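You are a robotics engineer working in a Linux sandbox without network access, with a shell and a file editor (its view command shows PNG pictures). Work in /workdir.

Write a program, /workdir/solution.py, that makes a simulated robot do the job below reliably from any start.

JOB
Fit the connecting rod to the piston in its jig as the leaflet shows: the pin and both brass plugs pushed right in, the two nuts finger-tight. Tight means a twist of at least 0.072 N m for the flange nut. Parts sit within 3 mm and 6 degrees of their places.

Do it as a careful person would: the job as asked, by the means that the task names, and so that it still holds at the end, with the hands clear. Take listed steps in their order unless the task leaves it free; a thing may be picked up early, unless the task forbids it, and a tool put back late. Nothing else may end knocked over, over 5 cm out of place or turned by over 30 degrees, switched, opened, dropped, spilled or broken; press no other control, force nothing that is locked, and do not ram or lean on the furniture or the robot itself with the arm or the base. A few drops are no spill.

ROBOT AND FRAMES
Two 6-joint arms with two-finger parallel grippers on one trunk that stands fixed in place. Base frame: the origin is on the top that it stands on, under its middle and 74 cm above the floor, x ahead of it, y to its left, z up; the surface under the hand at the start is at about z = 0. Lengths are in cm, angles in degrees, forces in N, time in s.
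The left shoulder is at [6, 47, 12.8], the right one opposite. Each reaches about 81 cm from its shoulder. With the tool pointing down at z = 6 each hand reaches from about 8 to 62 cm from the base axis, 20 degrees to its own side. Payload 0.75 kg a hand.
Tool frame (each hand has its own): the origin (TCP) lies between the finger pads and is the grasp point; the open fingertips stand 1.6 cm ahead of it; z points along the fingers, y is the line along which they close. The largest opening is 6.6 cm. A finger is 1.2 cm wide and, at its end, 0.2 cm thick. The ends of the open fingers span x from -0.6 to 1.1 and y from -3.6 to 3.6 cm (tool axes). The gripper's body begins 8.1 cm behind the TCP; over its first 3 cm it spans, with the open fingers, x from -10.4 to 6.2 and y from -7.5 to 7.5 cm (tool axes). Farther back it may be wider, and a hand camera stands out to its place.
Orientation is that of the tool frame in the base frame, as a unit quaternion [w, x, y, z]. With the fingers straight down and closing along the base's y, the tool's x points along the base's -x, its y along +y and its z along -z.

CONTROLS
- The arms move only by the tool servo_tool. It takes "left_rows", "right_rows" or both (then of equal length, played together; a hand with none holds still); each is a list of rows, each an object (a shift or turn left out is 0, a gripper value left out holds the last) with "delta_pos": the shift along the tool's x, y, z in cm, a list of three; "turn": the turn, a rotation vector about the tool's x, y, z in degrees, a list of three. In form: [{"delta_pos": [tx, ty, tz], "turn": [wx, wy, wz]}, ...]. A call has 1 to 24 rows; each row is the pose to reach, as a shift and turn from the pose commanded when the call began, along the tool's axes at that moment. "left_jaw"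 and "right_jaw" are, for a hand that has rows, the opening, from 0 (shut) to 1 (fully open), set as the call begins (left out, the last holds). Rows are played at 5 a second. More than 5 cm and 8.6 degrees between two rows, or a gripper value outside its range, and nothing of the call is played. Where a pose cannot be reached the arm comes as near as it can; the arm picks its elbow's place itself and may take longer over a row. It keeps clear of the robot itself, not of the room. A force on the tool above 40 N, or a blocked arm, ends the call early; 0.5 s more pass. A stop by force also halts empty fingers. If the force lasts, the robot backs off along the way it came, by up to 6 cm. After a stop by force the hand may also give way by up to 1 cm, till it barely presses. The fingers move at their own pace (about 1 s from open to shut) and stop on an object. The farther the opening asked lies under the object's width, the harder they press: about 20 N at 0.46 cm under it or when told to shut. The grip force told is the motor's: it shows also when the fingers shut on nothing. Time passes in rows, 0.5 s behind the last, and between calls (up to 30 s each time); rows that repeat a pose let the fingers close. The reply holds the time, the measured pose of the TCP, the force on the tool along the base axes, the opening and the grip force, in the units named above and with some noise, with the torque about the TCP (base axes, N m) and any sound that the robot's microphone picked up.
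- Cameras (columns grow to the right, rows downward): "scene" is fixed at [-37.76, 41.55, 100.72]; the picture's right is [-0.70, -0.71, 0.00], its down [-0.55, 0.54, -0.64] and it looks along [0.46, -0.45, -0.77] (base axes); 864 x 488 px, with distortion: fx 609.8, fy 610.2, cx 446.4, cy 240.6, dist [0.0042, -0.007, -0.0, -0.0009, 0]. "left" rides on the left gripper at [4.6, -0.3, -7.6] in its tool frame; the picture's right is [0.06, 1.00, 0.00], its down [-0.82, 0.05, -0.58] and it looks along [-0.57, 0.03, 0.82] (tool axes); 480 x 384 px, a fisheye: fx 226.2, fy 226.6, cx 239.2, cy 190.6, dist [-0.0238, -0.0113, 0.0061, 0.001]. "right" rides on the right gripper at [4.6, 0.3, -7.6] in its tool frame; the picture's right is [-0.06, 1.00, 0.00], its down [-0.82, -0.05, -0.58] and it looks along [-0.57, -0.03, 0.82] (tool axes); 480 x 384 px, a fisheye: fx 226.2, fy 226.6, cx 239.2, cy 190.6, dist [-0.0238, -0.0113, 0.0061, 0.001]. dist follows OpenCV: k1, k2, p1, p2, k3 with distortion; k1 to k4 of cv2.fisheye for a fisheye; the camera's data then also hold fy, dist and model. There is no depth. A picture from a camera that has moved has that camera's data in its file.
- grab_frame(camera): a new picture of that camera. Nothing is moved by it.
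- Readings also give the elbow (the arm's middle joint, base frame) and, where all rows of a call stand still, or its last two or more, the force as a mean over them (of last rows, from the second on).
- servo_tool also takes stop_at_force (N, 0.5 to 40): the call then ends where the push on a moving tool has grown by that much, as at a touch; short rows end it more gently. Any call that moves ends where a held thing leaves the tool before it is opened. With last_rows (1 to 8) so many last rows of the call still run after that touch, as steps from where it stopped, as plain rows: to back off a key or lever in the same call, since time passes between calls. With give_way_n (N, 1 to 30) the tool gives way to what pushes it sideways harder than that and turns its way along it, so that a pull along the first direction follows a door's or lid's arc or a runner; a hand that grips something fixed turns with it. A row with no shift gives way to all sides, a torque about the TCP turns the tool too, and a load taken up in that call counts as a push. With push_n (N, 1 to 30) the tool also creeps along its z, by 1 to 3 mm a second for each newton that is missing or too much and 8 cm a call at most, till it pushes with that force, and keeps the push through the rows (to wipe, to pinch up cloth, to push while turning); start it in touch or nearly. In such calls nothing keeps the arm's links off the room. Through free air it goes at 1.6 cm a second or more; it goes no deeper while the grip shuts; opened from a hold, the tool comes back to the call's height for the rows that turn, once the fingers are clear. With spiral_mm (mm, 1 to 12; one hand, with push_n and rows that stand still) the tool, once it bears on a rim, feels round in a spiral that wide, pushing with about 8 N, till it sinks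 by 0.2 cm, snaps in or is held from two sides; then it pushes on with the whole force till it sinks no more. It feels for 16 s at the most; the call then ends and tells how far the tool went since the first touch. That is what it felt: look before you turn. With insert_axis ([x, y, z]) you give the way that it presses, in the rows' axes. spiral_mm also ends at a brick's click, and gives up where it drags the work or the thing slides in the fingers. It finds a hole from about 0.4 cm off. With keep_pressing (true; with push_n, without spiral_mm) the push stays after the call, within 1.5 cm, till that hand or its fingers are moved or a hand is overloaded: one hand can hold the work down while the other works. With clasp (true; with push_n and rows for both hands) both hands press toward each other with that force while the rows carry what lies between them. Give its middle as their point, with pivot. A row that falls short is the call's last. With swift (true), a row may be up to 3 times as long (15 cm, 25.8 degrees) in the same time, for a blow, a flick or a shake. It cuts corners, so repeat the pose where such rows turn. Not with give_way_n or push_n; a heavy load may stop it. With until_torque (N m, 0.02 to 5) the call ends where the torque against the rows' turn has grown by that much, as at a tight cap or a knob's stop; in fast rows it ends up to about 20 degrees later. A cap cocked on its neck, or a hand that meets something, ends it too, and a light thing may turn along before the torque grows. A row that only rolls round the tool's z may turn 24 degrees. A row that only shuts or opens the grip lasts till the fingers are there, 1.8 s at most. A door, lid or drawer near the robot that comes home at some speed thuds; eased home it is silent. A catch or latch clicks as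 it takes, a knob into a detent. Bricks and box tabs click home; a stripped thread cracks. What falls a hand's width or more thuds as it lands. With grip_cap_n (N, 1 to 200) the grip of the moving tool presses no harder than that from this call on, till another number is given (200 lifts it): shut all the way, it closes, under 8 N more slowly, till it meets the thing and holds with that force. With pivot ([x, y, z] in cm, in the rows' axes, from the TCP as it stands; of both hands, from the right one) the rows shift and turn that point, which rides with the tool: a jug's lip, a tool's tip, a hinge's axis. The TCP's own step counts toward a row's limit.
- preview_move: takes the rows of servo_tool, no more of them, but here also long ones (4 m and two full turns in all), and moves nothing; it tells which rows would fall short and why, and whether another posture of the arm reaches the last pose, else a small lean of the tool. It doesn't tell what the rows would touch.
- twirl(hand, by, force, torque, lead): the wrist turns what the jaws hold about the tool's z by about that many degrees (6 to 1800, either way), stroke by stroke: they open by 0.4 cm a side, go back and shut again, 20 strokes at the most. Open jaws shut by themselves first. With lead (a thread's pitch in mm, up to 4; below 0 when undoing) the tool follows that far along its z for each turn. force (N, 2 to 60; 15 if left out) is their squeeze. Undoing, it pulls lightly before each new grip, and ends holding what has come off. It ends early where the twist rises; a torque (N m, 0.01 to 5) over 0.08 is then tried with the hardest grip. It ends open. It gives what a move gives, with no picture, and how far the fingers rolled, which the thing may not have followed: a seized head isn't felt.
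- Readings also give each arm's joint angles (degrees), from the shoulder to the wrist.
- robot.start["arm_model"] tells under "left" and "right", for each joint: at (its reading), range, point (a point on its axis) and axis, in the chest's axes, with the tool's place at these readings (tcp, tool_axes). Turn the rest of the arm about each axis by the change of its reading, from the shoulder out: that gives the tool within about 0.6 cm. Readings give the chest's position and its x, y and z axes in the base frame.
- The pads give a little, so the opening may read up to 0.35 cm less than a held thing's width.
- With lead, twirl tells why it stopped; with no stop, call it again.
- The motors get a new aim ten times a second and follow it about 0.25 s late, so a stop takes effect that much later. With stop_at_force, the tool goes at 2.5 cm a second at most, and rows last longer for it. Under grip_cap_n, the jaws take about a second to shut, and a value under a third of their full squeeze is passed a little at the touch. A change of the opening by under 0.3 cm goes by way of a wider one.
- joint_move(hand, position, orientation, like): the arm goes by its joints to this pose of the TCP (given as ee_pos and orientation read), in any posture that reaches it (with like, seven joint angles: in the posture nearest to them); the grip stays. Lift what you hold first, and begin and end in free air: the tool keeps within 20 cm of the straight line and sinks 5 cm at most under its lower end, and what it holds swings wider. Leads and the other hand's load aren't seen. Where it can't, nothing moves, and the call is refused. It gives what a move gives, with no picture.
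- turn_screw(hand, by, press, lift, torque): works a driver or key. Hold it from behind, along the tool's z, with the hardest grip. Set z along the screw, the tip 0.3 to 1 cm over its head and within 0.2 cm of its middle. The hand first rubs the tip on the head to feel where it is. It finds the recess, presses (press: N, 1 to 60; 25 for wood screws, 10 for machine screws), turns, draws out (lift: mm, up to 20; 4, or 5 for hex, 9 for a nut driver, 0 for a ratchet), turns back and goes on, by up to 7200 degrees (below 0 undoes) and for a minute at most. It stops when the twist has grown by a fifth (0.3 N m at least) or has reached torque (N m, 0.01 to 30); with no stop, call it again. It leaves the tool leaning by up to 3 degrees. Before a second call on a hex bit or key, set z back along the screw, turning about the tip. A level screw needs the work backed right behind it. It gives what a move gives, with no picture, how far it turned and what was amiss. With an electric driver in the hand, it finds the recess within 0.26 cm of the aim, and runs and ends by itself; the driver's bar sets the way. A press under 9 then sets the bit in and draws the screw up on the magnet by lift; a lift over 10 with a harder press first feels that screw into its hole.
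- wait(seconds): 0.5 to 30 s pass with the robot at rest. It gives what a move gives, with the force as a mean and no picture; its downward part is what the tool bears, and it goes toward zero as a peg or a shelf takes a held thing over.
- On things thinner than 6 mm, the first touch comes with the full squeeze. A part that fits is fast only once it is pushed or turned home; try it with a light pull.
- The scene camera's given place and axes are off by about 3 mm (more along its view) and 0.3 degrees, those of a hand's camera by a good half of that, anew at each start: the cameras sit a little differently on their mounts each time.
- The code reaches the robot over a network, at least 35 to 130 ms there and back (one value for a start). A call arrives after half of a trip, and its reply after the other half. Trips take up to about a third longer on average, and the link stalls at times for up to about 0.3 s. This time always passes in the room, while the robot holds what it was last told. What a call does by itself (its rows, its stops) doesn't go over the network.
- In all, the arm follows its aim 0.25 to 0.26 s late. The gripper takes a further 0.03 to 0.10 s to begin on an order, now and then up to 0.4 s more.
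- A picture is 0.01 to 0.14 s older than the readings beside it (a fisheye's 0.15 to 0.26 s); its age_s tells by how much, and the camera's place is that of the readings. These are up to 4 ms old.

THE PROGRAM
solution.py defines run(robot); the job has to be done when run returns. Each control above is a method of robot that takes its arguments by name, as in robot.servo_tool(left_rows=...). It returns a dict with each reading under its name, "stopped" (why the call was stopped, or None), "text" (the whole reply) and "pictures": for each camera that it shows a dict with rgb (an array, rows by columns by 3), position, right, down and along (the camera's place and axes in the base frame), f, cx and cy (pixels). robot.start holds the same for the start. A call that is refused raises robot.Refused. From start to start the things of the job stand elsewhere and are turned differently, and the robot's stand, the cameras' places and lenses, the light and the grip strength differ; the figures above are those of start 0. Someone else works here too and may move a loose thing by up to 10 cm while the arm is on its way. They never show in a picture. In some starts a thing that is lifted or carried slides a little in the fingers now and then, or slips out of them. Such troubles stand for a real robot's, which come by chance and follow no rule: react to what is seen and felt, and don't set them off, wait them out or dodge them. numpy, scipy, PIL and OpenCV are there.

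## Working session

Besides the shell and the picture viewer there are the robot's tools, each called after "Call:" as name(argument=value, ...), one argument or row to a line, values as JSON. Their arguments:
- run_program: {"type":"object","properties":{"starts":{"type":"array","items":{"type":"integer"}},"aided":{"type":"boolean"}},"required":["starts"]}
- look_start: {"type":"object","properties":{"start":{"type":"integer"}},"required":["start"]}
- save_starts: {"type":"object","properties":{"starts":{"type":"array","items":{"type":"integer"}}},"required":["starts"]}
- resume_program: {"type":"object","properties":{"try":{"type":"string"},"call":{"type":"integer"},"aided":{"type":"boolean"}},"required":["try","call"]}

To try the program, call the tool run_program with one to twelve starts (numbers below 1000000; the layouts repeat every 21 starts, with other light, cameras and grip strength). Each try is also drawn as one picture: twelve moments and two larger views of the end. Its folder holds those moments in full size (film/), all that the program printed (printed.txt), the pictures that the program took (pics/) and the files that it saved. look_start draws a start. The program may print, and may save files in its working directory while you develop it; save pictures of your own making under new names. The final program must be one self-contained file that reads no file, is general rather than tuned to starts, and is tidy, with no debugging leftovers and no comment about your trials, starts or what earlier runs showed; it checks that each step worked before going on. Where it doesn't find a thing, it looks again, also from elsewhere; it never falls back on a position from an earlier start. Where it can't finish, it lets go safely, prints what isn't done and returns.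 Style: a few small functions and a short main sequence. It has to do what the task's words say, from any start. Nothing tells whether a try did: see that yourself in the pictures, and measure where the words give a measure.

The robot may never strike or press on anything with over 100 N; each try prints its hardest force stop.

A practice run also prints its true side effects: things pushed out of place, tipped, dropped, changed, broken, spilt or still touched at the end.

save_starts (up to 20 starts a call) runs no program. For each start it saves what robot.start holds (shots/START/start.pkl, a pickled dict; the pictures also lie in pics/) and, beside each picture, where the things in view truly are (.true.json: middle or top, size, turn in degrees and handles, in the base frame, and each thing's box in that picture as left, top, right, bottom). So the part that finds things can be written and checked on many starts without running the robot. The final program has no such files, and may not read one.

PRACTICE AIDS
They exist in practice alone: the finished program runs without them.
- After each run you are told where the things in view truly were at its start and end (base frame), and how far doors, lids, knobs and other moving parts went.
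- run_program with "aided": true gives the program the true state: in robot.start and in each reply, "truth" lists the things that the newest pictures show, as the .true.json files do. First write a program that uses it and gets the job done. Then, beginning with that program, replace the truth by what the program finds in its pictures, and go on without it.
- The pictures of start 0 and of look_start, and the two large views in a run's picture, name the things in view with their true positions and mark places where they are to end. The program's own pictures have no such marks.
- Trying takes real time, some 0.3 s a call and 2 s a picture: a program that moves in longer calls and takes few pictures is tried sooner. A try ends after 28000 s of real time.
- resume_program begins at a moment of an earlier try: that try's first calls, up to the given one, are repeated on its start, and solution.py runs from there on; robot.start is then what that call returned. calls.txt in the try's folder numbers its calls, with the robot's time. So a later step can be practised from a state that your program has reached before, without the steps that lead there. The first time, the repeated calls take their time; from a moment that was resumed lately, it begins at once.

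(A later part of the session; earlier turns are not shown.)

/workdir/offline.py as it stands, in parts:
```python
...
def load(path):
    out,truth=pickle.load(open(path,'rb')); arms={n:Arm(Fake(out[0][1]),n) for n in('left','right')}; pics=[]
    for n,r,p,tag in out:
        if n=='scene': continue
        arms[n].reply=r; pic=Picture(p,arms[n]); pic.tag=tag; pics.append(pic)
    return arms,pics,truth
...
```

```bash
cd /workdir && cat src/h_station.py src/i_finding.py
```

```text
# ---------------------------------------------------------------- the work station

FEET = (((0, 0), 6, 4), ((6, 47), 12, 1.5), ((6, -47), 12, 1.5), ((-7, 47), 9, 8), ((-7, -47), 9, 8))
JIG_VIEWS = ((90, 45, 34), (125, 55, 30), (60, 60, 29), (90, 68, 27), (105, 50, 29), (75, 50, 29))


class Station:
    """Both arms and what they have seen."""

    def __init__(self, robot):
        self.arms, self.refused = [Arm(robot, "left"), Arm(robot, "right")], robot.Refused
        self.room, self.busy, self.surveys = Room(tops([]), tops([])), None, 0
        self.pictures, self.known, self.leads, self.load, self.fitted = [], {}, [], None, 0

    def go(self, arm, T, gap=None, hold=0):
        """Take an arm to T, the other one being out of its way."""
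        if self.busy not in (None, arm):
            self.park(self.busy)
        self.busy = arm
        points = [hand_points(arm.gap), self.load.points if self.load else hand_points(gap or 0)]
        try:
            path = [arm.aim, *self.room.route(arm, T, np.vstack(points))]
            arm.follow(path[1:] + [T] * hold, gap)
        except Trouble:
            arm.shunned.append(T)
            raise
        arm.trail.append(path)

    def park(self, arm):
        """Take an arm aside; where no way leads there, it first goes back the way that it came."""
        try:
            self.go(arm, at(26, 47 * arm.side, 33) @ DOWN)
        except Trouble:
            if not arm.trail:
                raise
            arm.follow(arm.trail.pop()[::-1])
            self.park(arm)
        self.busy, arm.trail = None, []

    def look(self, arm, T):
        self.go(arm, T, OPEN, hold=2)
        return arm.look()

    def survey(self):
        """Look over the whole bench, each time from somewhat other places."""
        turn = (0, 25, -25)[self.surveys % 3]
        self.surveys += 1
        self.pictures = [self.look(arm, at(x, y * arm.side, 31) @ Rz(turn) @ DOWN @ Ry(lean)) for arm in self.arms
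                         for x, y, lean in ((24, 40, 0), (27, 22, 0), (17, 15, 0), (6, 23, 12))]

    def map(self):
        """Turn the survey into a view from above and the heights of all things."""
        heights = carve(self.pictures)
        rim = cv2.convexHull(cv2.findNonZero(np.uint8(heights == 0)))
        self.bench = cv2.erode(cv2.fillConvexPoly(np.zeros_like(heights), rim, 1), disc(1), borderValue=0) > 0
        heights *= self.bench
        for foot, radius, height in FEET:
            heights[around(foot, radius)] = np.minimum(heights, height)[around(foot, radius)]
            self.bench &= ~around(foot, radius - 1) | (heights == 0)
        self.bench &= heights < 28
        self.plan = plan_view(self.pictures, GRID) * self.bench[..., None]
        self.carved = heights
        self.set_known()

    def set_known(self, **solids):
        """Put the exact heights of known things in the place of the carved ones."""
        self.known.update(solids)
        self.exact = tops(sum(self.known.values(), []))
        near = cv2.dilate(self.exact, disc(1.5)) > 0
        self.heights = np.where(self.exact > 0, self.exact, np.minimum(self.carved, np.where(near, 3.5, 28)))
        self.room = Room(np.maximum(self.heights, 2), self.exact)

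    def room_about(self, pictures, part, T):
        """What close pictures show to stand round a part."""
        seen = carve(pictures, (part.shape, T))
        self.carved = np.minimum(self.carved, np.maximum(seen, 2))
        self.set_known()
        near = around(T[:3, 3], 8) & (self.exact == 0)
        return Room(np.where(near, np.minimum(seen, np.maximum(self.heights, 3.5)), self.heights),
                    tops(self.others(part)), apply(T, part.shape.points)[:, 2].min())

    def others(self, part):
        """The known solids that may hide a part."""
        return [solid for name, solids in self.known.items() if name != part.name for solid in solids]

    def forget(self, part, T):
        """Strike a part that has been taken off the map."""
        self.plan[cv2.dilate(tops(moved(at(z=1) @ T, part.shape.solids)), disc(1)) > 0] = 0
        self.leads = [lead for lead in self.leads if norm(lead[1][:2] - T[:2, 3]) > 2]

    def calibrate(self):
        """Find the jig, and by it the errors of both arms."""
        for arm in self.arms:
            arm.mount = find_mount([picture for picture in self.pictures if picture.arm is arm])
        self.map()
        guesses = [T @ Rz(yaw) for _, T in patches(self.plan, GRID, (13.2, 13.2), BEIGE, 3) for yaw in range(0, 180, 15)]
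        self.calibration = None
        for arm, overview in zip(self.arms, self.pictures[2::4]):
            rough = sight([overview], JIG, guesses, 4)[0]
            rough = at(*rough[:2, 3]) @ Rz(heading(rough[:, 0]) % 180)
            self.calibration = self.calibration or Calibration(self.arms, rough)
            poses = [view([*rough[:2, 3], 9], -azimuth * arm.side, *rest) for azimuth, *rest in JIG_VIEWS]
            for T in [T for T in poses if self.room.cost(arm, T, hand_points(OPEN)) < 10][:4]:
                self.pictures.append(self.look(arm, T))
                self.calibration.add(self.pictures[-1], *sight(self.pictures[-1:], JIG, [rough], 1))
        self.jig = self.calibration.refine(self.pictures)
        self.known["jig"] = moved(self.jig, JIG.solids)
        self.map()

    def find_holder(self):
        """Gives the pose that the rod has in its holder."""
        fits = []
        for _, T in patches(self.plan, GRID, (9.6, 9), GREY, 3):
            pictures = sorted(self.pictures, key=lambda picture: norm(picture.pixels(T[:3, 3]) - picture.centre))[:3]
            fits.append(sight(pictures, HOLDER, [T @ at(z=13) @ Rz(yaw) for yaw in range(0, 180, 15)], 3, [1, 1, 0.1, 0.3, 0.3, 5]))
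        note("holder", [(score, six(T)) for T, score, _ in fits])
        T = max(fits, key=itemgetter(1))[0]
        self.set_known(holder=moved(T, HOLDER.solids), **{ROD.name: moved(T, ROD.shape.solids)})
        return T

    def inspect(self, target, distances, count=3):
        """Pictures of a target from several sides, by the arm that gets there best."""
        views = {arm: self.room.views(arm, target, distances, count) for arm in self.arms}
        arm = min(self.arms, key=lambda arm: sum(min(cost, 30) for cost, _ in views[arm]) - 3 * (arm is self.busy))
        note("views", arm.name, np.array([cost for cost, _ in views[arm]]))
        pictures = []
        for cost, T in views[arm]:
            with suppress(Trouble):
                pictures += [self.look(arm, T)] if cost < 25 else []
        return pictures


# ---------------------------------------------------------------- finding parts

RIVALS = {PLUG: NUT, NUT: PLUG}
FAINT, DOUBTFUL, SURE = 0.12, 0.17, 0.26


def stripes(pictures, T):
    """How far the shading of a pin at T runs along it, as that of a polished cylinder does (0 to 1)."""
    sums = np.zeros(2)
    for picture in pictures:
        ends = picture.pixels(apply(T, [(-1.5, 0, 0), (1.5, 0, 0)]))
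        inside = cv2.erode(picture.silhouette(PIN.shape, T), np.ones((7, 7))) > 0
        (c, s), (gx, gy) = unit(ends[1] - ends[0]), (g[inside] for g in picture.gradients())
        sums += norm(gx * s - gy * c, axis=1).sum(), (norm(gx * c + gy * s, axis=1) + 0.5).sum()
    return min(sums[0] / (4 * sums[1] + 1), 1)


def spot(station, pictures, part, place):
    """The likeliest part of a kind within 12 cm of a place: its merit and its pose."""
    i, j = cells(place)
    grid, best = GRID[max(i - 48, 0):i + 48, max(j - 48, 0):j + 48], (0, None)
    for score, patch in patches(plan_view(pictures, grid), grid, part.size, part.colour, 24 if part is PIN else 4):
        if best[0] < SURE and score > 0.12:
            merit, T = recognise(pictures, part, patch[:3, 3])
            merit *= np.sqrt(stripes(pictures, T)) if part is PIN else 1
            rival = recognise(pictures, RIVALS[part], patch[:3, 3])[0] if part in RIVALS else 0
            note("spot", part.name, score, merit, rival, six(T))
            if rival > max(merit, DOUBTFUL):
                station.leads.append((RIVALS[part], T[:3, 3]))
            else:
                best = max(best, (merit, T), key=RANK)
    return best


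def locate(station, part):
    """The pose of a loose part and close pictures of it. The bench is surveyed anew where it is not found."""
    for attempt in range(3):
        if attempt:
            station.survey()
            station.map()
        leads = [place for kind, place in station.leads[::-1] if kind is part]
        station.leads = [lead for lead in station.leads if lead[0] is not part]
        best = (DOUBTFUL, None, None)
        for place in leads[:2] + [T[:3, 3] for _, T in patches(station.plan, GRID, part.size, part.colour, 4)]:
            if best[0] < SURE and all(norm(place[:2] - other[:2]) > 1.5 for _, other in station.leads):
                note("look for", part.name, place)
                pictures = station.inspect([*place[:2], 1], (17, 22, 28))
                if len(pictures) > 1:
                    best = max(best, (*spot(station, pictures, part, place), pictures), key=RANK)
        if best[2]:
            return best[1:]
    raise Lost(f"the {part.name} is not to be found")


def examine(station, part, T):
    """Look at a part that should be about at T among the known things: its merit, its pose and the pictures."""
    pictures = station.inspect(T[:3, 3], (17, 22, 28), 2)
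    if not pictures:
        raise Trouble(f"there is no view of the {part.name}")
    merit, found = match(pictures, part, tilts(part, T, 12), lattice(*[-0.8, 0.8] * 3, 0.1), [0.3] * 3 + [8] * 3, 3,
                         station.others(part))
    note("examine", part.name, merit, six(inv(T) @ found))
    return merit, found, pictures


def find(station, part, sources):
    """The pose of a part and close pictures of it: at one of some likely poses, or else on the bench."""
    for source in sources:
        merit, T, pictures = examine(station, part, source)
        if merit > DOUBTFUL:
            return T, pictures
    station.set_known(**{part.name: []})
    return locate(station, part)
```

```bash
cd /workdir && cat src/j_handling.py src/k_steps.py
```

```text
# ---------------------------------------------------------------- choosing a grip

UP, TIP, PLAY, STEEPEST = np.array([0, 0, 1.0]), np.array([0.315, 0, 1.6]), 0.9, -0.47


@dataclass
class Seat:
    """Where a part is to go along a way. It is free, and it is let go, so far short of there."""
    pose: np.ndarray
    way: np.ndarray
    free: float
    release: float
    slack: float = 0.25     # by which it may stop short of that
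    cost: float = 0
    roll: float = None      # that the wrist should have there
    on_bench: bool = False

    def short(self, distance):
        return at(*(-distance * self.way)) @ self.pose


def bench_seat(T):
    return Seat(T, -UP, 2, 0.1, np.inf, on_bench=True)


def best_seat(station, arm, hold, seats):
    """The seat that an arm serves best with the tool at hold in the part's frame, and the cost of it."""
    def cost(seat):
        tool = seat.short(seat.release) @ hold
        twist = 0 if seat.roll is None else abs(arm.joints_for(tool)[5] - seat.roll) / 30
        return seat.cost + twist + station.room.cost(arm, tool) + arm.strain(seat.short(seat.free + 1) @ hold)
    return min([(cost(seat), seat) for seat in seats], key=RANK)


def grips_at(room, arms, part, T, grips):
    """The ways to take a part that lies at T, the cheapest first: cost, arm, grip and tool pose."""
    tools = [(grip, T @ turn @ grip.pose) for grip, turn in product(grips, part.turns)]
    options = [(grip.cost + room.grip_cost(arm, tool, grip.width + PLAY), arm, grip, tool)
               for grip, tool in tools if tool[2, 2] < STEEPEST for arm in arms]
    return sorted([option for option in options if option[0] < np.inf], key=RANK)


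def direct_grip(station, room, part, T, seat_costs):
    """The cheapest grip with which a part at T goes to its seat."""
    options = [(cost + seat_costs[arm, grip], arm, grip, tool)
               for (arm, grip), onward in seat_costs.items() if onward < np.inf
               for cost, _, _, tool in grips_at(room, [arm], part, T, [grip])]
    return min(options, key=RANK, default=(np.inf,))


def free_places(station, part):
    """Poses on bare bench, the nearest to the jig first."""
    bare = cv2.erode(np.uint8(station.bench & (station.heights < 0.5) & ~around(np.zeros(2), 11)), disc(part.size[0] / 2 + 2.5))
    places = sorted(GRID[::14, ::14][bare[::14, ::14] > 0], key=lambda place: norm((place - station.jig[:2, 3]) * [1, 2]))
    return [at(*place) @ Rz(yaw) for place in places[:24] for yaw in AROUND]


def detour(station, part, picks, seat_costs, limit):
    """The cheapest of some picks that lays a part on the bench such that it can be fitted from there, and that seat."""
    room, places, onward = Room(station.heights, station.exact), free_places(station, part), {}
    best = (limit, None, None)
    for pick, (rank, lays) in product(picks, enumerate(part.lays)):
        cost, arm, grip, _ = pick
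        for (k, lay), turn in product(enumerate(lays), part.turns):
            for n, place in enumerate(places if (lay @ turn @ grip.pose)[2, 2] < STEEPEST else []):
                if cost + 40 * rank + 2 > best[0]:
                    break
                total = cost + 40 * rank + room.grip_cost(arm, at(z=0.1) @ place @ lay @ turn @ grip.pose, grip.width + PLAY)
                if rank == 0 and total < best[0]:
                    if (n, k) not in onward:
                        onward[n, k] = direct_grip(station, room, part, place @ lays[0], seat_costs)[0]
                    total += onward[n, k]
                if total < best[0]:
                    best = (total, pick, bench_seat(place @ lay @ turn))
    return best


def choose(station, room, part, T, seats):
    """The arm, grip and tool pose with which to take a part, and its seats: its own, or one on the bench first."""
    seat_costs = {(arm, grip): best_seat(station, arm, grip.pose, seats)[0] for arm, grip in product(station.arms, part.grips)}
    cost, *direct = direct_grip(station, room, part, T, seat_costs)
    picks = grips_at(room, station.arms, part, T, part.spare + part.grips)
    least = min(seat_costs.values())
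    total, pick, seat = detour(station, part, picks, {key: c - least for key, c in seat_costs.items()}, min(cost - least - 10, 150))
    note("choose", part.name, "direct", cost, "seat", least, "detour", total, pick and (pick[0], pick[1].name, six(seat.pose)))
    if pick:
        return *pick[1:], [seat]
    if not direct:
        raise Trouble(f"the {part.name} is out of reach")
    return *direct, seats


# ---------------------------------------------------------------- taking and placing

class Load:
    """A part in a hand."""

    def __init__(self, arm, part, grip, pose):
        self.arm, self.part, self.grip, self.pose = arm, part, grip, pose
        self.origin = arm.tool @ pose

    @property
    def points(self):
        return apply(self.pose, self.part.shape.points[::4])

    def measure(self):
        """See how the part really sits between the fingers, where it may have slid. Gives the picture."""
        picture = self.arm.look()
        if self.arm.gap < 0.7:
            raise Trouble(f"the {self.part.name} has slipped out")
        tool, shape = picture.tool, self.part.shape
        poses = [tool @ at(*TIP) @ Ry(angle) @ at(*-TIP) @ self.pose for angle in range(-18, 19, 2)]
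        slid = search([picture], shape, poses, lattice(-0.5, 0.5, 0, 0, -0.3, 0.8, 0.05) @ tool[:3, :3].T)[:3]
        fits = [fit([picture], shape, T, [0.1, 0.02, 0.1, 0.3, 2, 0.5], (4, 3, 2, 2, 2), axes=tool)[:2]
                for T in [tool @ self.pose, *slid]]
        T, score = max([(fits[0][0], 1.15 * fits[0][1]), *fits[1:]], key=itemgetter(1))
        note("in hand", self.part.name, self.arm.gap, np.array([[s, *six(at(*-TIP) @ inv(tool) @ F @ inv(self.pose) @ at(*TIP))[::2]] for F, s in fits[:2]]).ravel(), T is fits[0][0])
        if score > 0.2:
            self.pose = inv(tool) @ T
        return picture


def take(station, part, T, arm, grip, tool):
    """Take a part that was seen at T, with a last look from just above it."""
    station.leads.append((part, T[:3, 3]))
    station.go(arm, tool @ at(z=-LIFT), grip.width + PLAY, hold=2)
    merit, seen = match([arm.look()], part, [T], lattice(-1.2, 1.2, -1.2, 1.2, 0, 0, 0.05),
                        [0.3, 0.3, 0.05, 1, 1, 4], 1, station.others(part))
    note("last look", part.name, merit, seen[:3, 3] - T[:3, 3], six(seen @ inv(T))[3:])
    if merit < FAINT:
        raise Trouble(f"the {part.name} is no longer there")
    aim, way = seen @ inv(T) @ tool, unit(tool[:3, 2] - 1.5 * UP)
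    arm.shunned.append(tool)
    arm.settle(at(*(-2.2 * way)) @ aim, TIP, way, 0.1, 4)
    arm.advance(aim, TIP, way, 7)
    if norm(apply(aim, TIP) - apply(arm.tool, TIP)) < 0.45:
        arm.grip(0)
    miss = six(at(*-TIP) @ inv(arm.tool) @ aim @ at(*TIP))
    note("gripped", part.name, arm.gap, miss)
    if abs(arm.gap - grip.width) > 0.35:
        let_go(station, arm, grip.width + PLAY)
        raise Trouble(f"the {part.name} was not gripped well")
    arm.shunned.pop()
    station.load = Load(arm, part, grip, at(*TIP) @ pose(miss * [1, 0, 1, 0, 1, 0]) @ at(*-TIP) @ inv(grip.pose))
    station.set_known(**{part.name: []})
    station.forget(part, T)
    arm.move(at(z=LIFT + 1) @ arm.aim, 1.5, 2)
    station.load.measure()


def let_go(station, arm, gap):
    arm.grip(gap)
    station.load = None
    arm.move(arm.aim @ at(z=-LIFT), 1.5, 2)


def jig_offset(station, picture, bore):
    """The small correction of poses by which the jig lies where a picture shows it; for the bore, the piston's turn too."""
    load, jig = station.load, station.jig
    others = station.known[ROD.name] + (moved(picture.tool @ load.pose, load.part.shape.solids) if load else [])
    starts = [jig, *search([picture], JIG, [jig], lattice(*[-0.6, 0.6] * 3, 0.18), others)]
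    T, score, _ = max([fit([picture], JIG, T, [1, 1, 1, 0.15, 0.15, 0.15], (6, 4, 3, 2, 2), others) for T in starts], key=itemgetter(1))
    note("jig offset", score, apply(T @ inv(jig), picture.tool[:3, 3]) - picture.tool[:3, 3])
    if bore:
        turned = search([picture], PISTON, [T @ Rz(yaw) for yaw in range(-6, 7)], np.zeros((1, 3)), others)[0]
        turned, sure, _ = fit([picture], PISTON, turned, [0.005] * 3 + [0.02, 0.02, 2], (2, 2), others)
        note("piston", sure, six(inv(T) @ turned)[5])
        T = turned if sure > 0.3 else T
    return T @ inv(jig) if score > 0.35 else at()


def insert(station, seats):
    """Bring the load to the best of some seats, trying a little to each side where it meets a rim.

    Gives that seat, and the pose that the part has reached.
    """
    load, arm = station.load, station.load.arm
    cost, seat = best_seat(station, arm, inv(load.pose), seats)
    way = seat.way @ seat.pose[:3, :3]
    nose = way * (load.part.shape.points @ way).max()
    for attempt, offset in enumerate([(0, 0), (0, 0), (0.13, 0), (-0.13, 0), (0, 0.1), (0, -0.1)]):
        if best_seat(station, arm, inv(load.pose), [seat])[0] > min(cost + 8, 60):
            raise Trouble(f"the {load.part.name} is not held so that it can be fitted")
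        if attempt == 0:
            station.go(arm, seat.short(seat.free + 1.5) @ inv(load.pose))
        arm.move(seat.short(seat.free + 0.5) @ inv(load.pose), 1, 2)
        picture = load.measure()
        sideways = picture.tool[:3, 1]
        shift = at(*(offset[0] * np.cross(sideways, seat.way) + offset[1] * sideways))
        shift = shift if seat.on_bench else shift @ jig_offset(station, picture, seat.way[2] == 0)
        point, goal = apply(load.pose, nose), shift @ seat.short(seat.release)
        arm.settle(shift @ seat.short(seat.free) @ inv(load.pose), point, seat.way, 0.06 if seat.slack < 2 else 0.3, 6)
        start = arm.aim
        missing = arm.advance(goal @ inv(load.pose), point, seat.way)
        note("inserted", load.part.name, missing, offset, apply(inv(shift @ seat.pose) @ arm.tool, (-0.17, 0, 1.6)), apply(inv(shift @ seat.pose) @ arm.tool @ load.pose, (0, 0, 0)))
        if missing < seat.slack:
            return seat, at(*(-missing * seat.way)) @ goal
        arm.move(at(*-seat.way) @ start, 1)
    raise Trouble(f"the {load.part.name} does not go in")


def lay_aside(station):
    """Lay what a hand holds on the bench, or else put it back where it was taken."""
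    load = station.load
    if load.arm.gap > 0.7:
        seats = [bench_seat(place @ lay @ turn) for place in free_places(station, load.part)[::5]
                 for lays in load.part.lays for lay in lays for turn in load.part.turns
                 if (lay @ turn @ inv(load.pose))[2, 2] < STEEPEST]
        insert(station, seats or [Seat(load.origin, -UP, LIFT, 0.1, 0.4, on_bench=True)])
    station.leads.append((load.part, load.arm.tool[:3, 3]))
    let_go(station, load.arm, load.grip.width + PLAY)


# ---------------------------------------------------------------- the steps

ORDER = (ROD, PIN, PLUG, PLUG, SHELL, MANDREL, CAP, NUT, NUT)
SHROUD = apply(Ry(90), tube(0.84, 2.5, -2.85, 2.85))
PUSHERS = [at(z=-0.3) @ Ry(180 - lean) @ at(0.17, 0, -1.6) for lean in (40, 31)]
PUSHES = {PIN: (2.45, 3.2), PLUG: (2.75, 1.5)}      # how far from the middle the fingertips end, and their stroke


def install(station, part, seats, finish, home=None):
    """Find a part, bring it to one of its seats and finish it there, over again until that has worked.

    Its home is a pose at which to look for it first. Gives the seat.
    """
    sources = [] if home is None else [home]
    for _ in range(10):
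        try:
            if station.load:
                lay_aside(station)
            T, pictures = find(station, part, sources)
            arm, grip, tool, goals = choose(station, station.room_about(pictures, part, T), part, T, seats)
            take(station, part, T, arm, grip, tool)
            seat, reached = insert(station, goals)
            if seat.on_bench:
                station.leads.append((part, seat.pose[:3, 3]))
                let_go(station, arm, grip.width + PLAY)
            else:
                sources = [seat.pose] if seat.way[2] else []
                station.leads.append((part, seat.short(seat.free)[:3, 3]))
                finish(station, part, seat, reached)
                station.forget(part, seat.short(seat.free))
                station.fitted += 1
                return seat
        except (Trouble, station.refused) as trouble:
            note("TROUBLE", part.name, trouble)
    raise Lost(f"the {part.name} could not be fitted")


def drop_in(station, part, seat, _):
    """Let a part go and see that it sits in its place."""
    let_go(station, station.load.arm, station.load.grip.width + PLAY)
    merit, T, _ = examine(station, part, seat.pose)
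    miss = six(inv(seat.pose) @ T)
    if merit > FAINT:
        station.set_known(**{part.name: moved(T, part.shape.solids)})
    if merit < FAINT or norm(miss[:3]) > 0.4 or norm(miss[4:]) > 8:
        raise Trouble(f"the {part.name} does not sit right")


def bore_seats(jig, centre, sides, *distances):
    poses = [(jig @ Rz(side) @ at(centre, 0, BORE) @ Rx(roll), roll) for side in sides for roll in (0, 20, -20, 40, -40)]
    return [Seat(T, jig[:3, 0] * round(T[:3, 0] @ jig[:3, 0]), *distances, cost=abs(roll) / 8) for T, roll in poses]


def side_of(station, seat):
    return 180 * (seat.way @ station.jig[:3, 0] < 0)


def push_home(station, part, side):
    """Push a part that stands out of the bore right in with the shut fingertips. Tells whether it is there."""
    (depth, stroke), tail = PUSHES[part], part.shape.points[:, 0].min()
    seats, pushed = bore_seats(station.jig, -depth, [side], stroke, 0), False
    for _ in range(5):
        _, seat, arm, hold = min([(*best_seat(station, arm, hold, seats), arm, hold)
                                  for arm, hold in product(station.arms, PUSHERS)], key=RANK)
        with suppress(Trouble):
            picture = station.look(arm, seat.pose @ hold @ at(z=-LIFT))
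            goal = jig_offset(station, picture, True) @ seat.pose
            merit, T = match([picture], part, [goal @ at(-tail)], np.outer(np.linspace(-2, 0.7, 55), seat.way),
                             [0.2, 0.02, 0.02, 0.1, 0.1, 0.1], 1, [apply(goal @ at(depth), SHROUD)], goal)
            end = depth - apply(inv(goal) @ T, (tail, 0, 0))[0]
            note("pushed", part.name, pushed, merit, end)
            if pushed and (merit < FAINT or end < 3):
                return merit > FAINT
            arm.grip(0)
            arm.settle(goal @ at(-stroke) @ hold, TIP, seat.way, 0.1, 4)
            start = arm.aim
            pushed = arm.advance(goal @ hold, TIP, seat.way) < 0.3
            arm.move(start, 1)
    raise Lost(f"the {part.name} sticks in the bore")


def push_in(station, part, seat, _):
    """Let a part go in the bore and push it home."""
    let_go(station, station.load.arm, 2.6)
    if not push_home(station, part, side_of(station, seat)):
        raise Trouble(f"the {part.name} has not stayed in the bore")


def fit_plugs(station, side):
    """The second plug may push the first one out a little, so that one is pushed once more."""
    seats = [bore_seats(station.jig, -1.8, [side + turn], 2.8, 0.45, 0.3) for turn in (0, 180)]
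    for each in seats:
        install(station, PLUG, each, push_in)
    if not push_home(station, PLUG, side):
        station.fitted -= 1
        install(station, PLUG, seats[0], push_in)


def top_seats(T, *distances, turns=HALVES, roll=None):
    return [Seat(T @ turn, -UP, *distances, roll=roll) for turn in turns]


def big_end(station):
    """Where the big end of the rod stands now: the jig's pockets leave it some play along the pin."""
    place = station.jig @ at(z=SPLIT)
    with suppress(Trouble):
        merit, T, _ = examine(station, ROD, place)
        if merit > FAINT:
            miss = inv(place) @ T
            place = place @ at(np.clip(miss[0, 3], -0.3, 0.3)) @ Rz(heading(miss[:, 0]))
    station.set_known(**{ROD.name: moved(place, ROD.shape.solids)})
    return place


def hover(arm, target):
    """Bring the fingertips to a height and about over a point."""
    for _ in range(5):
        miss = target - apply(arm.tool, (0, 0, 1.6))
        note("hover", miss)
        if abs(miss[2]) < 0.12 and norm(miss[:2]) < 0.25:
            break
        arm.move(at(*(miss * [0.5, 0.5, 0.8])) @ arm.aim, 0.5)


def run_down(arm, foot, height):
    """Turn the held nut stroke by stroke, from a height over its foot, till it stops."""
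    while True:
        start = arm.joints[5]
        stopped = arm.roll(125 - start, until_torque=0.07)
        height -= PITCH * (arm.joints[5] - start) / 360
        note("stroke", start, arm.joints[5] - start, stopped, height, apply(arm.tool, (0, 0, 1.6)) - foot, arm.gap)
        slipped = arm.gap < 0.9
        arm.grip(2.4)
        if slipped or height < (0.3 if stopped else -0.3) or abs(arm.joints[5] - start) < 10:
            return
        arm.roll(-60 * ((arm.joints[5] + 135) // 60))
        hover(arm, foot + UP * (max(height, 0) + 0.45))
        arm.grip(0)


def tighten(arm, foot):
    """Take the nut in the middle of the pads and turn it about its axis. Tells whether it has held against that."""
    arm.move(at(z=2) @ arm.aim, 1)
    tool = at(*(foot + 0.42 * UP)) @ Rz(heading(arm.tool[:, 0]) + 180 + 60 * (arm.joints[5] > 60)) @ DOWN @ at(*-TIP)
    arm.move(at(z=2) @ tool)
    arm.settle(at(z=1) @ tool, TIP, -UP, 0.1, 3)
    arm.advance(tool, TIP, -UP)
    arm.grip(0)
    start, gap, before = arm.joints[5], arm.gap, arm.reply[arm.name + "_torque"]
    stopped = arm.follow([arm.aim @ at(*TIP) @ Rz(angle) @ at(*-TIP) for angle in np.linspace(1.5, 33, 22)], until_torque=0.11)
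    note("tightened", stopped, arm.joints[5] - start, gap, arm.gap, before, arm.reply[arm.name + "_torque"])
    return 0.9 < gap < 1.6 and (stopped or arm.gap > gap + 0.08)


def screw_on(station, part, seat, reached):
    """Run a nut down its stud, tighten it and see that it is down."""
    arm, station.load = station.load.arm, None
    foot, height = np.r_[apply(arm.tool, (0.115, 0, 1.6))[:2], reached[2, 3] - seat.release], seat.release
    start = arm.aim
    for attempt in range(4):
        tight = False
        with suppress(Trouble):
            if attempt:
                station.go(arm, at(z=3) @ start, 2.4)
                hover(arm, foot + UP * (height + 0.45))
                arm.grip(0)
            run_down(arm, foot, height)
            tight = tighten(arm, foot)
        let_go(station, arm, 2.6)
        merit, T, _ = examine(station, part, at(*seat.pose[:3, 3]) @ Rz(heading(arm.tool[:, 0]) + 180))
        miss = T[:3, 3] - seat.pose[:3, 3]
        if merit < DOUBTFUL or norm(miss[:2]) > 0.4:
            raise Trouble("the nut has not stayed on its stud")
        if tight and miss[2] < 0.2:
            return
        height = max(miss[2], 0)
    raise Lost("the nut does not come tight")


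def assemble(station):
    station.survey()
    station.calibrate()
    install(station, ROD, top_seats(station.jig @ at(z=SPLIT), 4.3, 0.05), drop_in, station.find_holder())
    seat = install(station, PIN, bore_seats(station.jig, 0, (0, 180), 5.7, 2.35, 0.9), push_in)
    fit_plugs(station, side_of(station, seat))
    for part, *distances in ((SHELL, 2.2, 0.5), (MANDREL, 2.6, 0.05), (CAP, 4, 0.8)):
        install(station, part, top_seats(big_end(station), *distances), drop_in)
    for y in (STUD_Y, -STUD_Y):
        stud = big_end(station) @ at(0, y, CAP_HEIGHT)
        install(station, NUT, top_seats(stud, 1.7, 0.75, 0.2, turns=[Rz(a) for a in AROUND], roll=-115), screw_on)


def run(robot):
    station = Station(robot)
    try:
        assemble(station)
    except (Trouble, Lost, robot.Refused) as trouble:
        print(f"Stopped because {trouble}. Not done:", ", ".join(part.name for part in ORDER[station.fitted:]))
    with suppress(Trouble, robot.Refused):
        if station.load:
            lay_aside(station)
        if station.busy:
            station.park(station.busy)
```

```bash
cd /workdir && cat dev.py tmp/driver.py offline.py build.py ed.py lg.sh; cat t_pin4.py
```

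```text
import sys; sys.path.insert(0,'/workdir')
import os; os.environ['OMP_NUM_THREADS']=os.environ['OPENBLAS_NUM_THREADS']='1'
import asm,pickle,time,traceback
from asm import *
np.set_printoptions(precision=2,suppress=True,linewidth=250)
NAMES={'connecting rod':'connecting rod','pin':'gudgeon pin','plug':'pin plug','rod shell':'rod shell','mandrel':'setting mandrel','rod cap':'rod cap','nut':'flange nut'}
class Log:
    """wraps the robot: counts calls, logs to log.txt"""
    def __init__(s,robot,first=0):
        s.r=robot; s.start=robot.start; s.n=first; s.f=open('log.txt','w',buffering=1); s.Refused=robot.Refused; s.t=0; s.truth={}; s.fresh={}; s.station=None; s.npic=0; s.keep=[]; s.shots=[]; s.kf=open('keep.pkl','wb')
        asm.note=s.note; s.see(robot.start)
    def note(s,*a):
        a=list(a)
        if a[0] in('in hand','examine','last look','pushed','believed','inserted') and s.fresh:
            a+=['TRUE',s.tell(NAMES[a[1]])]
            if a[0]=='pushed': a+=[s.tell('gudgeon pin'),s.tell('piston')]
        if a[0]=='jig offset' and s.station.load and s.fresh:
            l=s.station.load; m=apply(l.arm.tool@l.pose,(l.part.shape.points.max(0)+l.part.shape.points.min(0))/2)+s.offset()-a[2]
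            t=[t['centre'] for t in s.fresh.get(NAMES[l.part.name],[])]
            if t: a+=['ERR',min([m-x for x in t],key=norm)]
        if a[0]=='piston': a+=[s.tell('piston')]
        if a[0] in('in hand','pushed','examine','last look'): s.keep.append((s.n,a[0],a[1],s.shots[-(2 if a[0]=='examine' else 1):],s.station.load and s.station.load.pose,s.fresh)); pickle.dump(s.keep[-1],s.kf); s.keep.pop(); s.kf.flush()
        print(f'[{s.n} {s.t:.0f}s]',*[round(float(x),2) if isinstance(x,(float,np.floating)) else x for x in a],file=s.f)
    def offset(s): return np.r_[np.array(s.truth['piston'][0]['centre'][:2])-s.station.jig[:2,3],0]
    def tell(s,n): return [(t['centre'],t['yaw'],t['tilt']) for t in s.fresh.get(n,[])]
    def see(s,r):
        if r.get('truth'):
            d={}
            for t in r['truth']: d.setdefault(t['name'],[]).append(t)
            s.truth.update(d); s.fresh=d
    def __getattr__(s,k):
        if k.startswith('__'): raise AttributeError(k)
        def call(**kw):
            s.n+=1
            try: r=getattr(s.r,k)(**kw)
            except s.Refused as e: s.note('!! REFUSED',str(e)[:300]); raise
            s.t=r.get('time_s',s.t); s.see(r)
            if k=='grab_frame' and s.station and kw['camera']!='scene':
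                a=s.station.arms[kw['camera']=='right']; s.shots=s.shots[-2:]+[(a.name,a.joints,a.gap,r['pictures'][a.name])]
            if k!='grab_frame':
                ex=[l[:200] for l in r['text'].split('\n') if not l.strip().startswith(('left_','right_','chest','time_s','stops so')) and 'joints allow' not in l]
                ex=[l for l in ex if 'stops so far' not in l]
                if ex or r['stopped']: s.note('!!',k,ex)
            return r
        return call
    def show(s,*names):
        s.fresh={}; s.grab_frame(camera='scene')
        for n in names: s.note('TRUTH',n,s.tell(n))
def state(a): return f"{a.name} p{a.tool[:3,3]} aim{a.aim[:3,3]-a.tool[:3,3]} gap {a.gap} grip {a.reply[a.name+'_grip_force']} F{a.reply.get(a.name+'_mean force',a.reply[a.name+'_force'])} T{a.reply[a.name+'_torque']}"
def drive(robot,resume=None):
    """Runs asm.run with logging and a checkpoint after each part; resume=(run folder, number of parts done)"""
    log=Log(robot); done=[]; install=asm.install; init=Station.__init__; old=None
    if resume:
        n,old,olddone=pickle.load(open(f'/workdir/runs/{resume[0]}/cp{resume[1]}.pkl','rb')); log.n=n
    def new_init(st,r):
        init(st,r); log.station=st
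        if old:
            st.__dict__.update({k:v for k,v in old.__dict__.items() if k!='refused'}); st.set_known(); st.leads=[]
            for a in st.arms: a.robot=r
    Station.__init__=new_init
    if old:
        real={k:getattr(Station,k) for k in('survey','calibrate','find_holder')}
        for k in real: setattr(Station,k,lambda st:old.holder_pose)
    def checkpoint(st):
        keep=st.refused,st.room; st.refused=st.room=None
        for a in st.arms: a.robot=None
        pickle.dump((log.n,st,done),open(f'cp{len(done)}.pkl','wb')); st.refused,st.room=keep
        for a in st.arms: a.robot=log
        log.note('CHECKPOINT',len(done),'cpu',time.process_time())
    def new_install(st,part,*a,**k):
        if old and len(done)<len(olddone): done.append(olddone[len(done)]); return done[-1]
        if old:
            for key,f in real.items(): setattr(Station,key,f)
        if not done: st.holder_pose=a[2] if len(a)>2 else None; log.note('cal',[x.error for x in st.arms],six(st.jig)); checkpoint(st)
        log.note('=== STEP',part.name); T=install(st,part,*a,**k); done.append(T); checkpoint(st); return T
    asm.install=new_install
    big=asm.big_end
    asm.big_end=lambda st: st.jig if old and len(done)<len(olddone) else big(st)
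    push=asm.push_home
    asm.push_home=lambda *a: True if old and len(done)<len(olddone) else push(*a)
    try: asm.run(log)
    except BaseException: log.note('CRASH',traceback.format_exc()); raise
    log.note('END')
import sys; sys.path.insert(0,'/workdir')
from dev import drive
def run(robot): drive(robot)
from asm import *
import pickle,time
from sheet import sheet
np.set_printoptions(precision=2,suppress=True,linewidth=170)
class Fake:
    def __init__(s,r): s.start=r
def load(path):
    out,truth=pickle.load(open(path,'rb')); arms={n:Arm(Fake(out[0][1]),n) for n in('left','right')}; pics=[]
    for n,r,p,tag in out:
        if n=='scene': continue
        arms[n].reply=r; pic=Picture(p,arms[n]); pic.tag=tag; pics.append(pic)
    return arms,pics,truth
def draw(p,uvs,scale=3,box=None,flip=True):
    im=cv2.resize(p.rgb[:,:,::-1],None,fx=scale,fy=scale,interpolation=cv2.INTER_CUBIC)
    for uv,col in zip(uvs,[(0,0,255),(255,255,0),(0,255,255),(255,0,255)]*5):
        for u,v in uv: cv2.circle(im,(int(((u+.5)*scale-.5)*8),int(((v+.5)*scale-.5)*8)),6,col,-1,cv2.LINE_AA,3)
    if box is not None: b=np.maximum((np.array(box)*scale).astype(int),0); im=im[b[1]:b[3],b[0]:b[2]]
    return np.ascontiguousarray(im[::-1,::-1]) if flip else im
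def closeup(p,uvs,size=400,pad=8):
    uv=np.vstack(uvs)
    if not len(uv): return draw(p,[],size/480)
    c=(uv.max(0)+uv.min(0))/2; h=(uv.max(0)-uv.min(0)).max()/2+pad
    return draw(p,uvs,size/2/h,[c[0]-h,c[1]-h,c[0]+h,c[1]+h])
TRUTH=pickle.load(open('/workdir/truth.pkl','rb'))
import json,glob
def run_pictures(run):
    """Pictures rebuilt from a run folder"""
    class R: pass
    arms={}; pics=[]
    for n in('left','right'):
        a=Arm.__new__(Arm); a.name=n; a.side=1 if n=='left' else -1; a.shoulder=at(6,47*a.side,12.79); a.mount=MOUNTS[n]; a.error=np.zeros(12); arms[n]=a
    for f in sorted(glob.glob(f'/workdir/runs/{run}/pics/*.json')):
        n=f.split('_')[-1][:-5]
        if n not in arms: continue
        d=json.load(open(f)); d['rgb']=cv2.imread(f[:-5]+'.png')[:,:,::-1].copy(); C=np.eye(4); C[:3]=np.array([d['right'],d['down'],d['along'],d['position']]).T
        T=C@inv(MOUNTS[n]); x,y,z,w=Rotation.from_matrix(T[:3,:3]).as_quat(); a=arms[n]
        a.reply={n+'_orientation':[w,x,y,z],n+'_ee_pos':T[:3,3],n+'_gripper_width':6.58}; p=Picture(d,a); p.file=f; pics.append(p)
    return list(arms.values()),pics
def station(s):
    st,out,truth=pickle.load(open(glob.glob(f'/workdir/runs/02[56]_start{21+s}/out.pkl')[0],'rb')); st.fitted=0; [a.__dict__.setdefault("trail",[]) for a in st.arms]; st.set_known(); return st,out,truth
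def put_arm(a,T):
    a.sent=a.shoulder@forward(a.joints_for(T)); x,y,z,w=Rotation.from_matrix(a.sent[:3,:3]).as_quat(); a.reply=dict(a.reply); a.reply[a.name+'_orientation']=[w,x,y,z]; a.reply[a.name+'_ee_pos']=a.sent[:3,3]
import glob
src=''.join(open(f).read() for f in sorted(glob.glob('/workdir/src/[a-z]_*.py')))
open('/workdir/asm.py','w').write(src.rstrip()+'\n')
print(len(src.splitlines()),'lines')
def sub(f,a,b):
    import glob
    f=glob.glob(f'/workdir/src/{f}_*.py')[0]
    s=open(f).read(); assert s.count(a)>=1,(f,a); open(f,'w').write(s.replace(a,b,1))
#!/bin/bash
# lg.sh RUN [extra filter] : compact log
grep -vE "sighting|route [0-9]+ 0.0 0.0|spot pin [0-9.]+ 0\.[01][0-9]? 0 |look for|views [a-z]+ \[[0-9. ]{0,16}\]|settle|holder|advance|hover${2:+|$2}" runs/$1/log.txt | cut -c1-${W:-220} | sed -E 's/ +/ /g; s/connecting rod/rod/'
from offline import *
import asm,sys
rows=[]
asm.note=lambda *a: rows.append(a) if a[0]=='spot' else None
asm.SURE=9
col={'n':STEEL,'b':((.18,.13,.1),(.06,.06,.5))}[sys.argv[1]]; PIN.colour=col
for s,gain in[(1,1),(7,1),(8,1),(8,1.5),(11,1),(12,1),(14,1),(14,1.5),(3,1),(13,1),(15,1),(2,1),(1,1.5)]:
    st,out,_=station(s); st.leads=[]
    name,t,pics=[o for o in out[1:] if o[0]=='gudgeon pin'][0]
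    for p in pics: p.rgb=np.uint8(np.clip(p.rgb*float(gain),0,255))
    c=np.array(t['centre']); rows.clear(); t0=time.process_time()
    h=[x for x in TRUTH[s] if x['name']=='pin holder'][0]['centre']
    spot(st,pics,PIN,np.array(h))
    good=[(i,round(float(r[2]),2),round(float(r[3]),2),round(float(norm(r[5][:2]-c[:2])),1)) for i,r in enumerate(rows) if norm(r[5][:2]-c[:2])<1.5]
    bad=sorted([round(float(r[3]),2) for r in rows if norm(r[5][:2]-c[:2])>=1.5])[-2:]
    print(s,gain,good,bad,len(rows),round(time.process_time()-t0),flush=True)
```

```bash
cd /workdir && cp tmp/driver.py solution.py && grep -h "TROUBLE" runs/029_start*/log.txt | sed -E 's/^\[[0-9]+ [0-9]+s\] //' | cut -c1-150 | sort | uniq -c | sort -rn | head -30; grep -l "no free way" runs/029_start*/log.txt; cat t_plan.py; python - <<'E'
import pickle,numpy as np
T=pickle.load(open('truth.pkl','rb'))
for s in sorted(T):
    for t in T[s]:
        c=np.array(t['centre']); d=min(np.hypot(c[0]-6,c[1]-47),np.hypot(c[0]-6,c[1]+47)); p=np.hypot(c[0],c[1])
        if (d<22 or p<14) and t['name'] not in('piston','jig'): print(s,t['name'],c,round(d,1),round(p,1))
E
```

```text
      9 TROUBLE nut the right arm finds no free way
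      7 TROUBLE plug the plug has not stayed in the bore
      5 TROUBLE nut the right arm was stopped: out of reach
      4 TROUBLE pin the right arm finds no free way
      2 TROUBLE plug the plug does not go in
      2 TROUBLE pin the pin is no longer there
      1 TROUBLE rod shell the rod shell does not go in
      1 TROUBLE rod cap the right arm was stopped: stopped in row 3 (right hand): the held thing left the tool; the commanded pose is now the measured one
      1 TROUBLE plug the right arm was stopped: stopped in row 14 (right hand): the held thing left the tool; the commanded pose is now the measured one
      1 TROUBLE plug the right arm finds no free way
      1 TROUBLE plug the left arm was stopped: stopped in row 17 (left hand): the held thing left the tool; the commanded pose is now the measured one
      1 TROUBLE plug the left arm was stopped: stopped in row 11 (left hand): the held thing left the tool; the commanded pose is now the measured one
      1 TROUBLE pin the left arm was stopped: stopped in row 6 (left hand): the held thing left the tool; the commanded pose is now the measured one
      1 TROUBLE pin the left arm was stopped: out of reach
      1 TROUBLE nut the right arm was stopped: stopped in row 14 (right hand): the held thing left the tool; the commanded pose is now the measured one
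      1 TROUBLE nut the right arm was stopped: stopped in row 12 (right hand): the held thing left the tool; the commanded pose is now the measured one
      1 TROUBLE mandrel the right arm was stopped: out of reach
      1 TROUBLE connecting rod the connecting rod is not held so that it can be fitted
runs/029_start0/log.txt
runs/029_start4/log.txt
runs/029_start6/log.txt
from offline import *
import asm,sys
P={'gudgeon pin':PIN,'pin plug':PLUG,'rod shell':SHELL,'setting mandrel':MANDREL,'rod cap':CAP,'flange nut':NUT}
res=pickle.load(open('tmp/rec0.pkl','rb'))+pickle.load(open('tmp/rec1.pkl','rb'))
last=[None]
def note(*a):
    if a[0]=='choose': last[0]=a
asm.note=note
for s in eval(sys.argv[1]):
    st,out,_=station(s); st.leads=[]; st.load=None; st.known[ROD.name]=st.known.pop('rod'); st.set_known(); jig=st.jig; rod=jig@at(z=SPLIT)
    def show(name,part,T,pics,seats):
        t0=time.process_time()
        try: arm,grip,tool,goals=choose(st,st.room_about(pics,part,T),part,T,seats); r=arm.name[0]+str((part.grips+part.spare).index(grip))
        except Trouble as e: r='FAIL'
        a=last[0]; print(f"{s:2d} {name:8s} {r:5s} direct {a[3]:5.1f} seat {a[5]:4.1f}",f"detour {a[7]:.1f} pick {a[8][0]:.1f} to {a[8][2][:3]}" if a[8] else '',f"{time.process_time()-t0:.1f}s",flush=True)
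    show('rod',ROD,out[0][1],out[0][2],top_seats(rod,4.3,.05)); st.set_known(**{ROD.name:moved(rod,ROD.shape.solids)})
    k=0
    for (name,t,pics),r in zip(out[1:],[r for r in res if r[0]==s]):
        rows=[x for x in r[3] if norm(x[4][:2]-t['centre'][:2])<1.3]
        if not rows: print(s,name,'not recognised'); continue
        T=max(rows,key=lambda x:x[1])[3]; part=P[name]
        if part is PIN: show('pin',PIN,T,pics,bore_seats(jig,0,(0,180),5.7,2.35,.9))
        elif part is PLUG:
            for side in (0,180): show(f'plug{side}',PLUG,T,pics,bore_seats(jig,-1.8,[side],2.8,.45,.3))
        elif part is NUT: k+=1; show('nut',NUT,T,pics,top_seats(rod@at(0,STUD_Y*(-1)**k,CAP_HEIGHT),1.7,.75,[Rz(a) for a in AROUND]))
        else: show(name[-7:],part,T,pics,top_seats(rod,*{SHELL:(2.2,.5),MANDREL:(2.6,.05),CAP:(4,.8)}[part]))
0 pin plug [9.9 5.4 0.7] 41.8 11.3
0 pin plug [11.6 32.6  0.7] 15.5 34.6
0 setting mandrel [ 17.  -35.    1.7] 16.3 38.9
0 flange nut [ 20.1 -43.5   0.5] 14.5 47.9
0 mandrel holder [ 22.1 -32.6   1.1] 21.6 39.4
0 nut holder [  9.  -34.    0.9] 13.3 35.2
1 pin plug [ 22.3 -40.8   1.4] 17.4 46.5
1 setting mandrel [ 6.  26.2  1.7] 20.8 26.9
1 pin holder [ 24.9 -36.3   1.1] 21.7 44.0
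2 rod shell [ 9.7 -5.3  1.8] 41.9 11.1
2 pin holder [ 22.  -36.    1.1] 19.4 42.2
3 pin plug [ 3.5 34.   0.7] 13.2 34.2
3 nut holder [  9.  -29.    0.9] 18.2 30.4
4 pin plug [-3.1 34.7  0.7] 15.3 34.8
4 setting mandrel [  7.  -32.6   1.7] 14.4 33.3
4 flange nut [  9.8 -27.5   0.5] 19.9 29.2
4 pin holder [ 3.  31.   1.1] 16.3 31.1
5 pin plug [18.3 35.6  1. ] 16.8 40.0
5 flange nut [  3.5 -26.5   0.5] 20.7 26.7
5 nut holder [  9.  -29.    0.9] 18.2 30.4
5 pin holder [15.2 30.4  1.1] 19.0 34.0
6 pin plug [14.3 36.5  0.7] 13.4 39.2
6 rod cap [ 22.6 -38.5   1.1] 18.6 44.6
6 nut holder [  9.  -29.    0.9] 18.2 30.4
7 pin plug [ 4.1 29.9  0.7] 17.2 30.2
7 flange nut [  3.2 -30.9   1.7] 16.3 31.1
7 nut holder [  3.5 -27.3   0.9] 19.9 27.5
8 pin plug [ 27.1 -43.4   0.7] 21.4 51.2
8 setting mandrel [ 7.9 11.2  1.7] 35.9 13.7
9 gudgeon pin [-0.1 26.3  0.8] 21.6 26.3
9 pin plug [15.5 35.8  0.7] 14.7 39.0
9 flange nut [  1.1 -27.4   0.5] 20.2 27.4
9 nut holder [  9.  -29.    0.9] 18.2 30.4
10 gudgeon pin [ 1.4 26.6  0.8] 20.9 26.6
10 pin plug [ 3.1 35.1  0.7] 12.2 35.2
10 setting mandrel [ 14.8 -29.8   1.7] 19.3 33.3
10 pin holder [ 8.  31.   1.1] 16.1 32.0
11 pin plug [ 20.9 -38.1   0.7] 17.4 43.5
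11 setting mandrel [ 7.  10.7  1.7] 36.3 12.8
12 pin plug [12.8 32.5  0.7] 16.0 34.9
12 flange nut [  9.6 -29.6   1.7] 17.8 31.1
12 nut holder [  7.8 -28.3   0.9] 18.8 29.4
13 gudgeon pin [13.4 29.   0.8] 19.5 31.9
13 pin plug [ 3.4 34.5  0.7] 12.8 34.7
13 rod shell [  2.7 -32.1   0.8] 15.3 32.2
13 setting mandrel [ 15.9 -30.    1.7] 19.7 34.0
13 flange nut [ -1.  -27.1   0.5] 21.1 27.1
13 nut holder [  9.  -29.    0.9] 18.2 30.4
13 pin holder [ 8.  26.   1.1] 21.1 27.2
14 pin plug [ 0.  32.7  0.7] 15.5 32.7
14 rod shell [ 15.8 -31.6   0.8] 18.3 35.3
14 flange nut [ -3.  -13.    0.5] 35.2 13.3
14 flange nut [ 14.9 -27.3   0.5] 21.6 31.1
15 connecting rod [  0.8 -10.9   9. ] 36.5 10.9
15 pin plug [ 17.  -33.    0.7] 17.8 37.1
15 rod shell [22.3 39.   0.8] 18.2 44.9
15 rod cap [ 0.7 12.   1.1] 35.4 12.0
15 flange nut [14.8 32.3  0.5] 17.1 35.5
16 pin plug [ 26.9 -52.7   0.7] 21.7 59.2
16 rod shell [11.  -5.1  1.8] 42.2 12.1
16 rod cap [ 0.8 -9.7  1.1] 37.7 9.7
16 pin holder [ 16.6 -27.8   1.1] 21.9 32.4
17 gudgeon pin [ 2.8 28.3  0.8] 19.0 28.4
17 pin plug [ 5.4 12.1  0.7] 34.9 13.3
17 pin plug [-2.8 33.4  0.7] 16.2 33.5
17 setting mandrel [ 17.7 -38.3   1.7] 14.6 42.2
17 flange nut [ -0.6 -34.7   0.5] 14.0 34.7
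17 flange nut [  3.1 -31.3   0.5] 16.0 31.5
17 nut holder [  9.  -29.    0.9] 18.2 30.4
17 pin holder [ 8.  26.   1.1] 21.1 27.2
18 pin plug [ 26.1 -46.6   0.7] 20.1 53.4
18 pin holder [ 22.  -36.    1.1] 19.4 42.2
19 pin plug [ 3.3 11.7  0.7] 35.4 12.2
19 pin plug [ 4.2 35.4  0.7] 11.7 35.6
19 flange nut [  1.1 -27.3   0.5] 20.3 27.3
```

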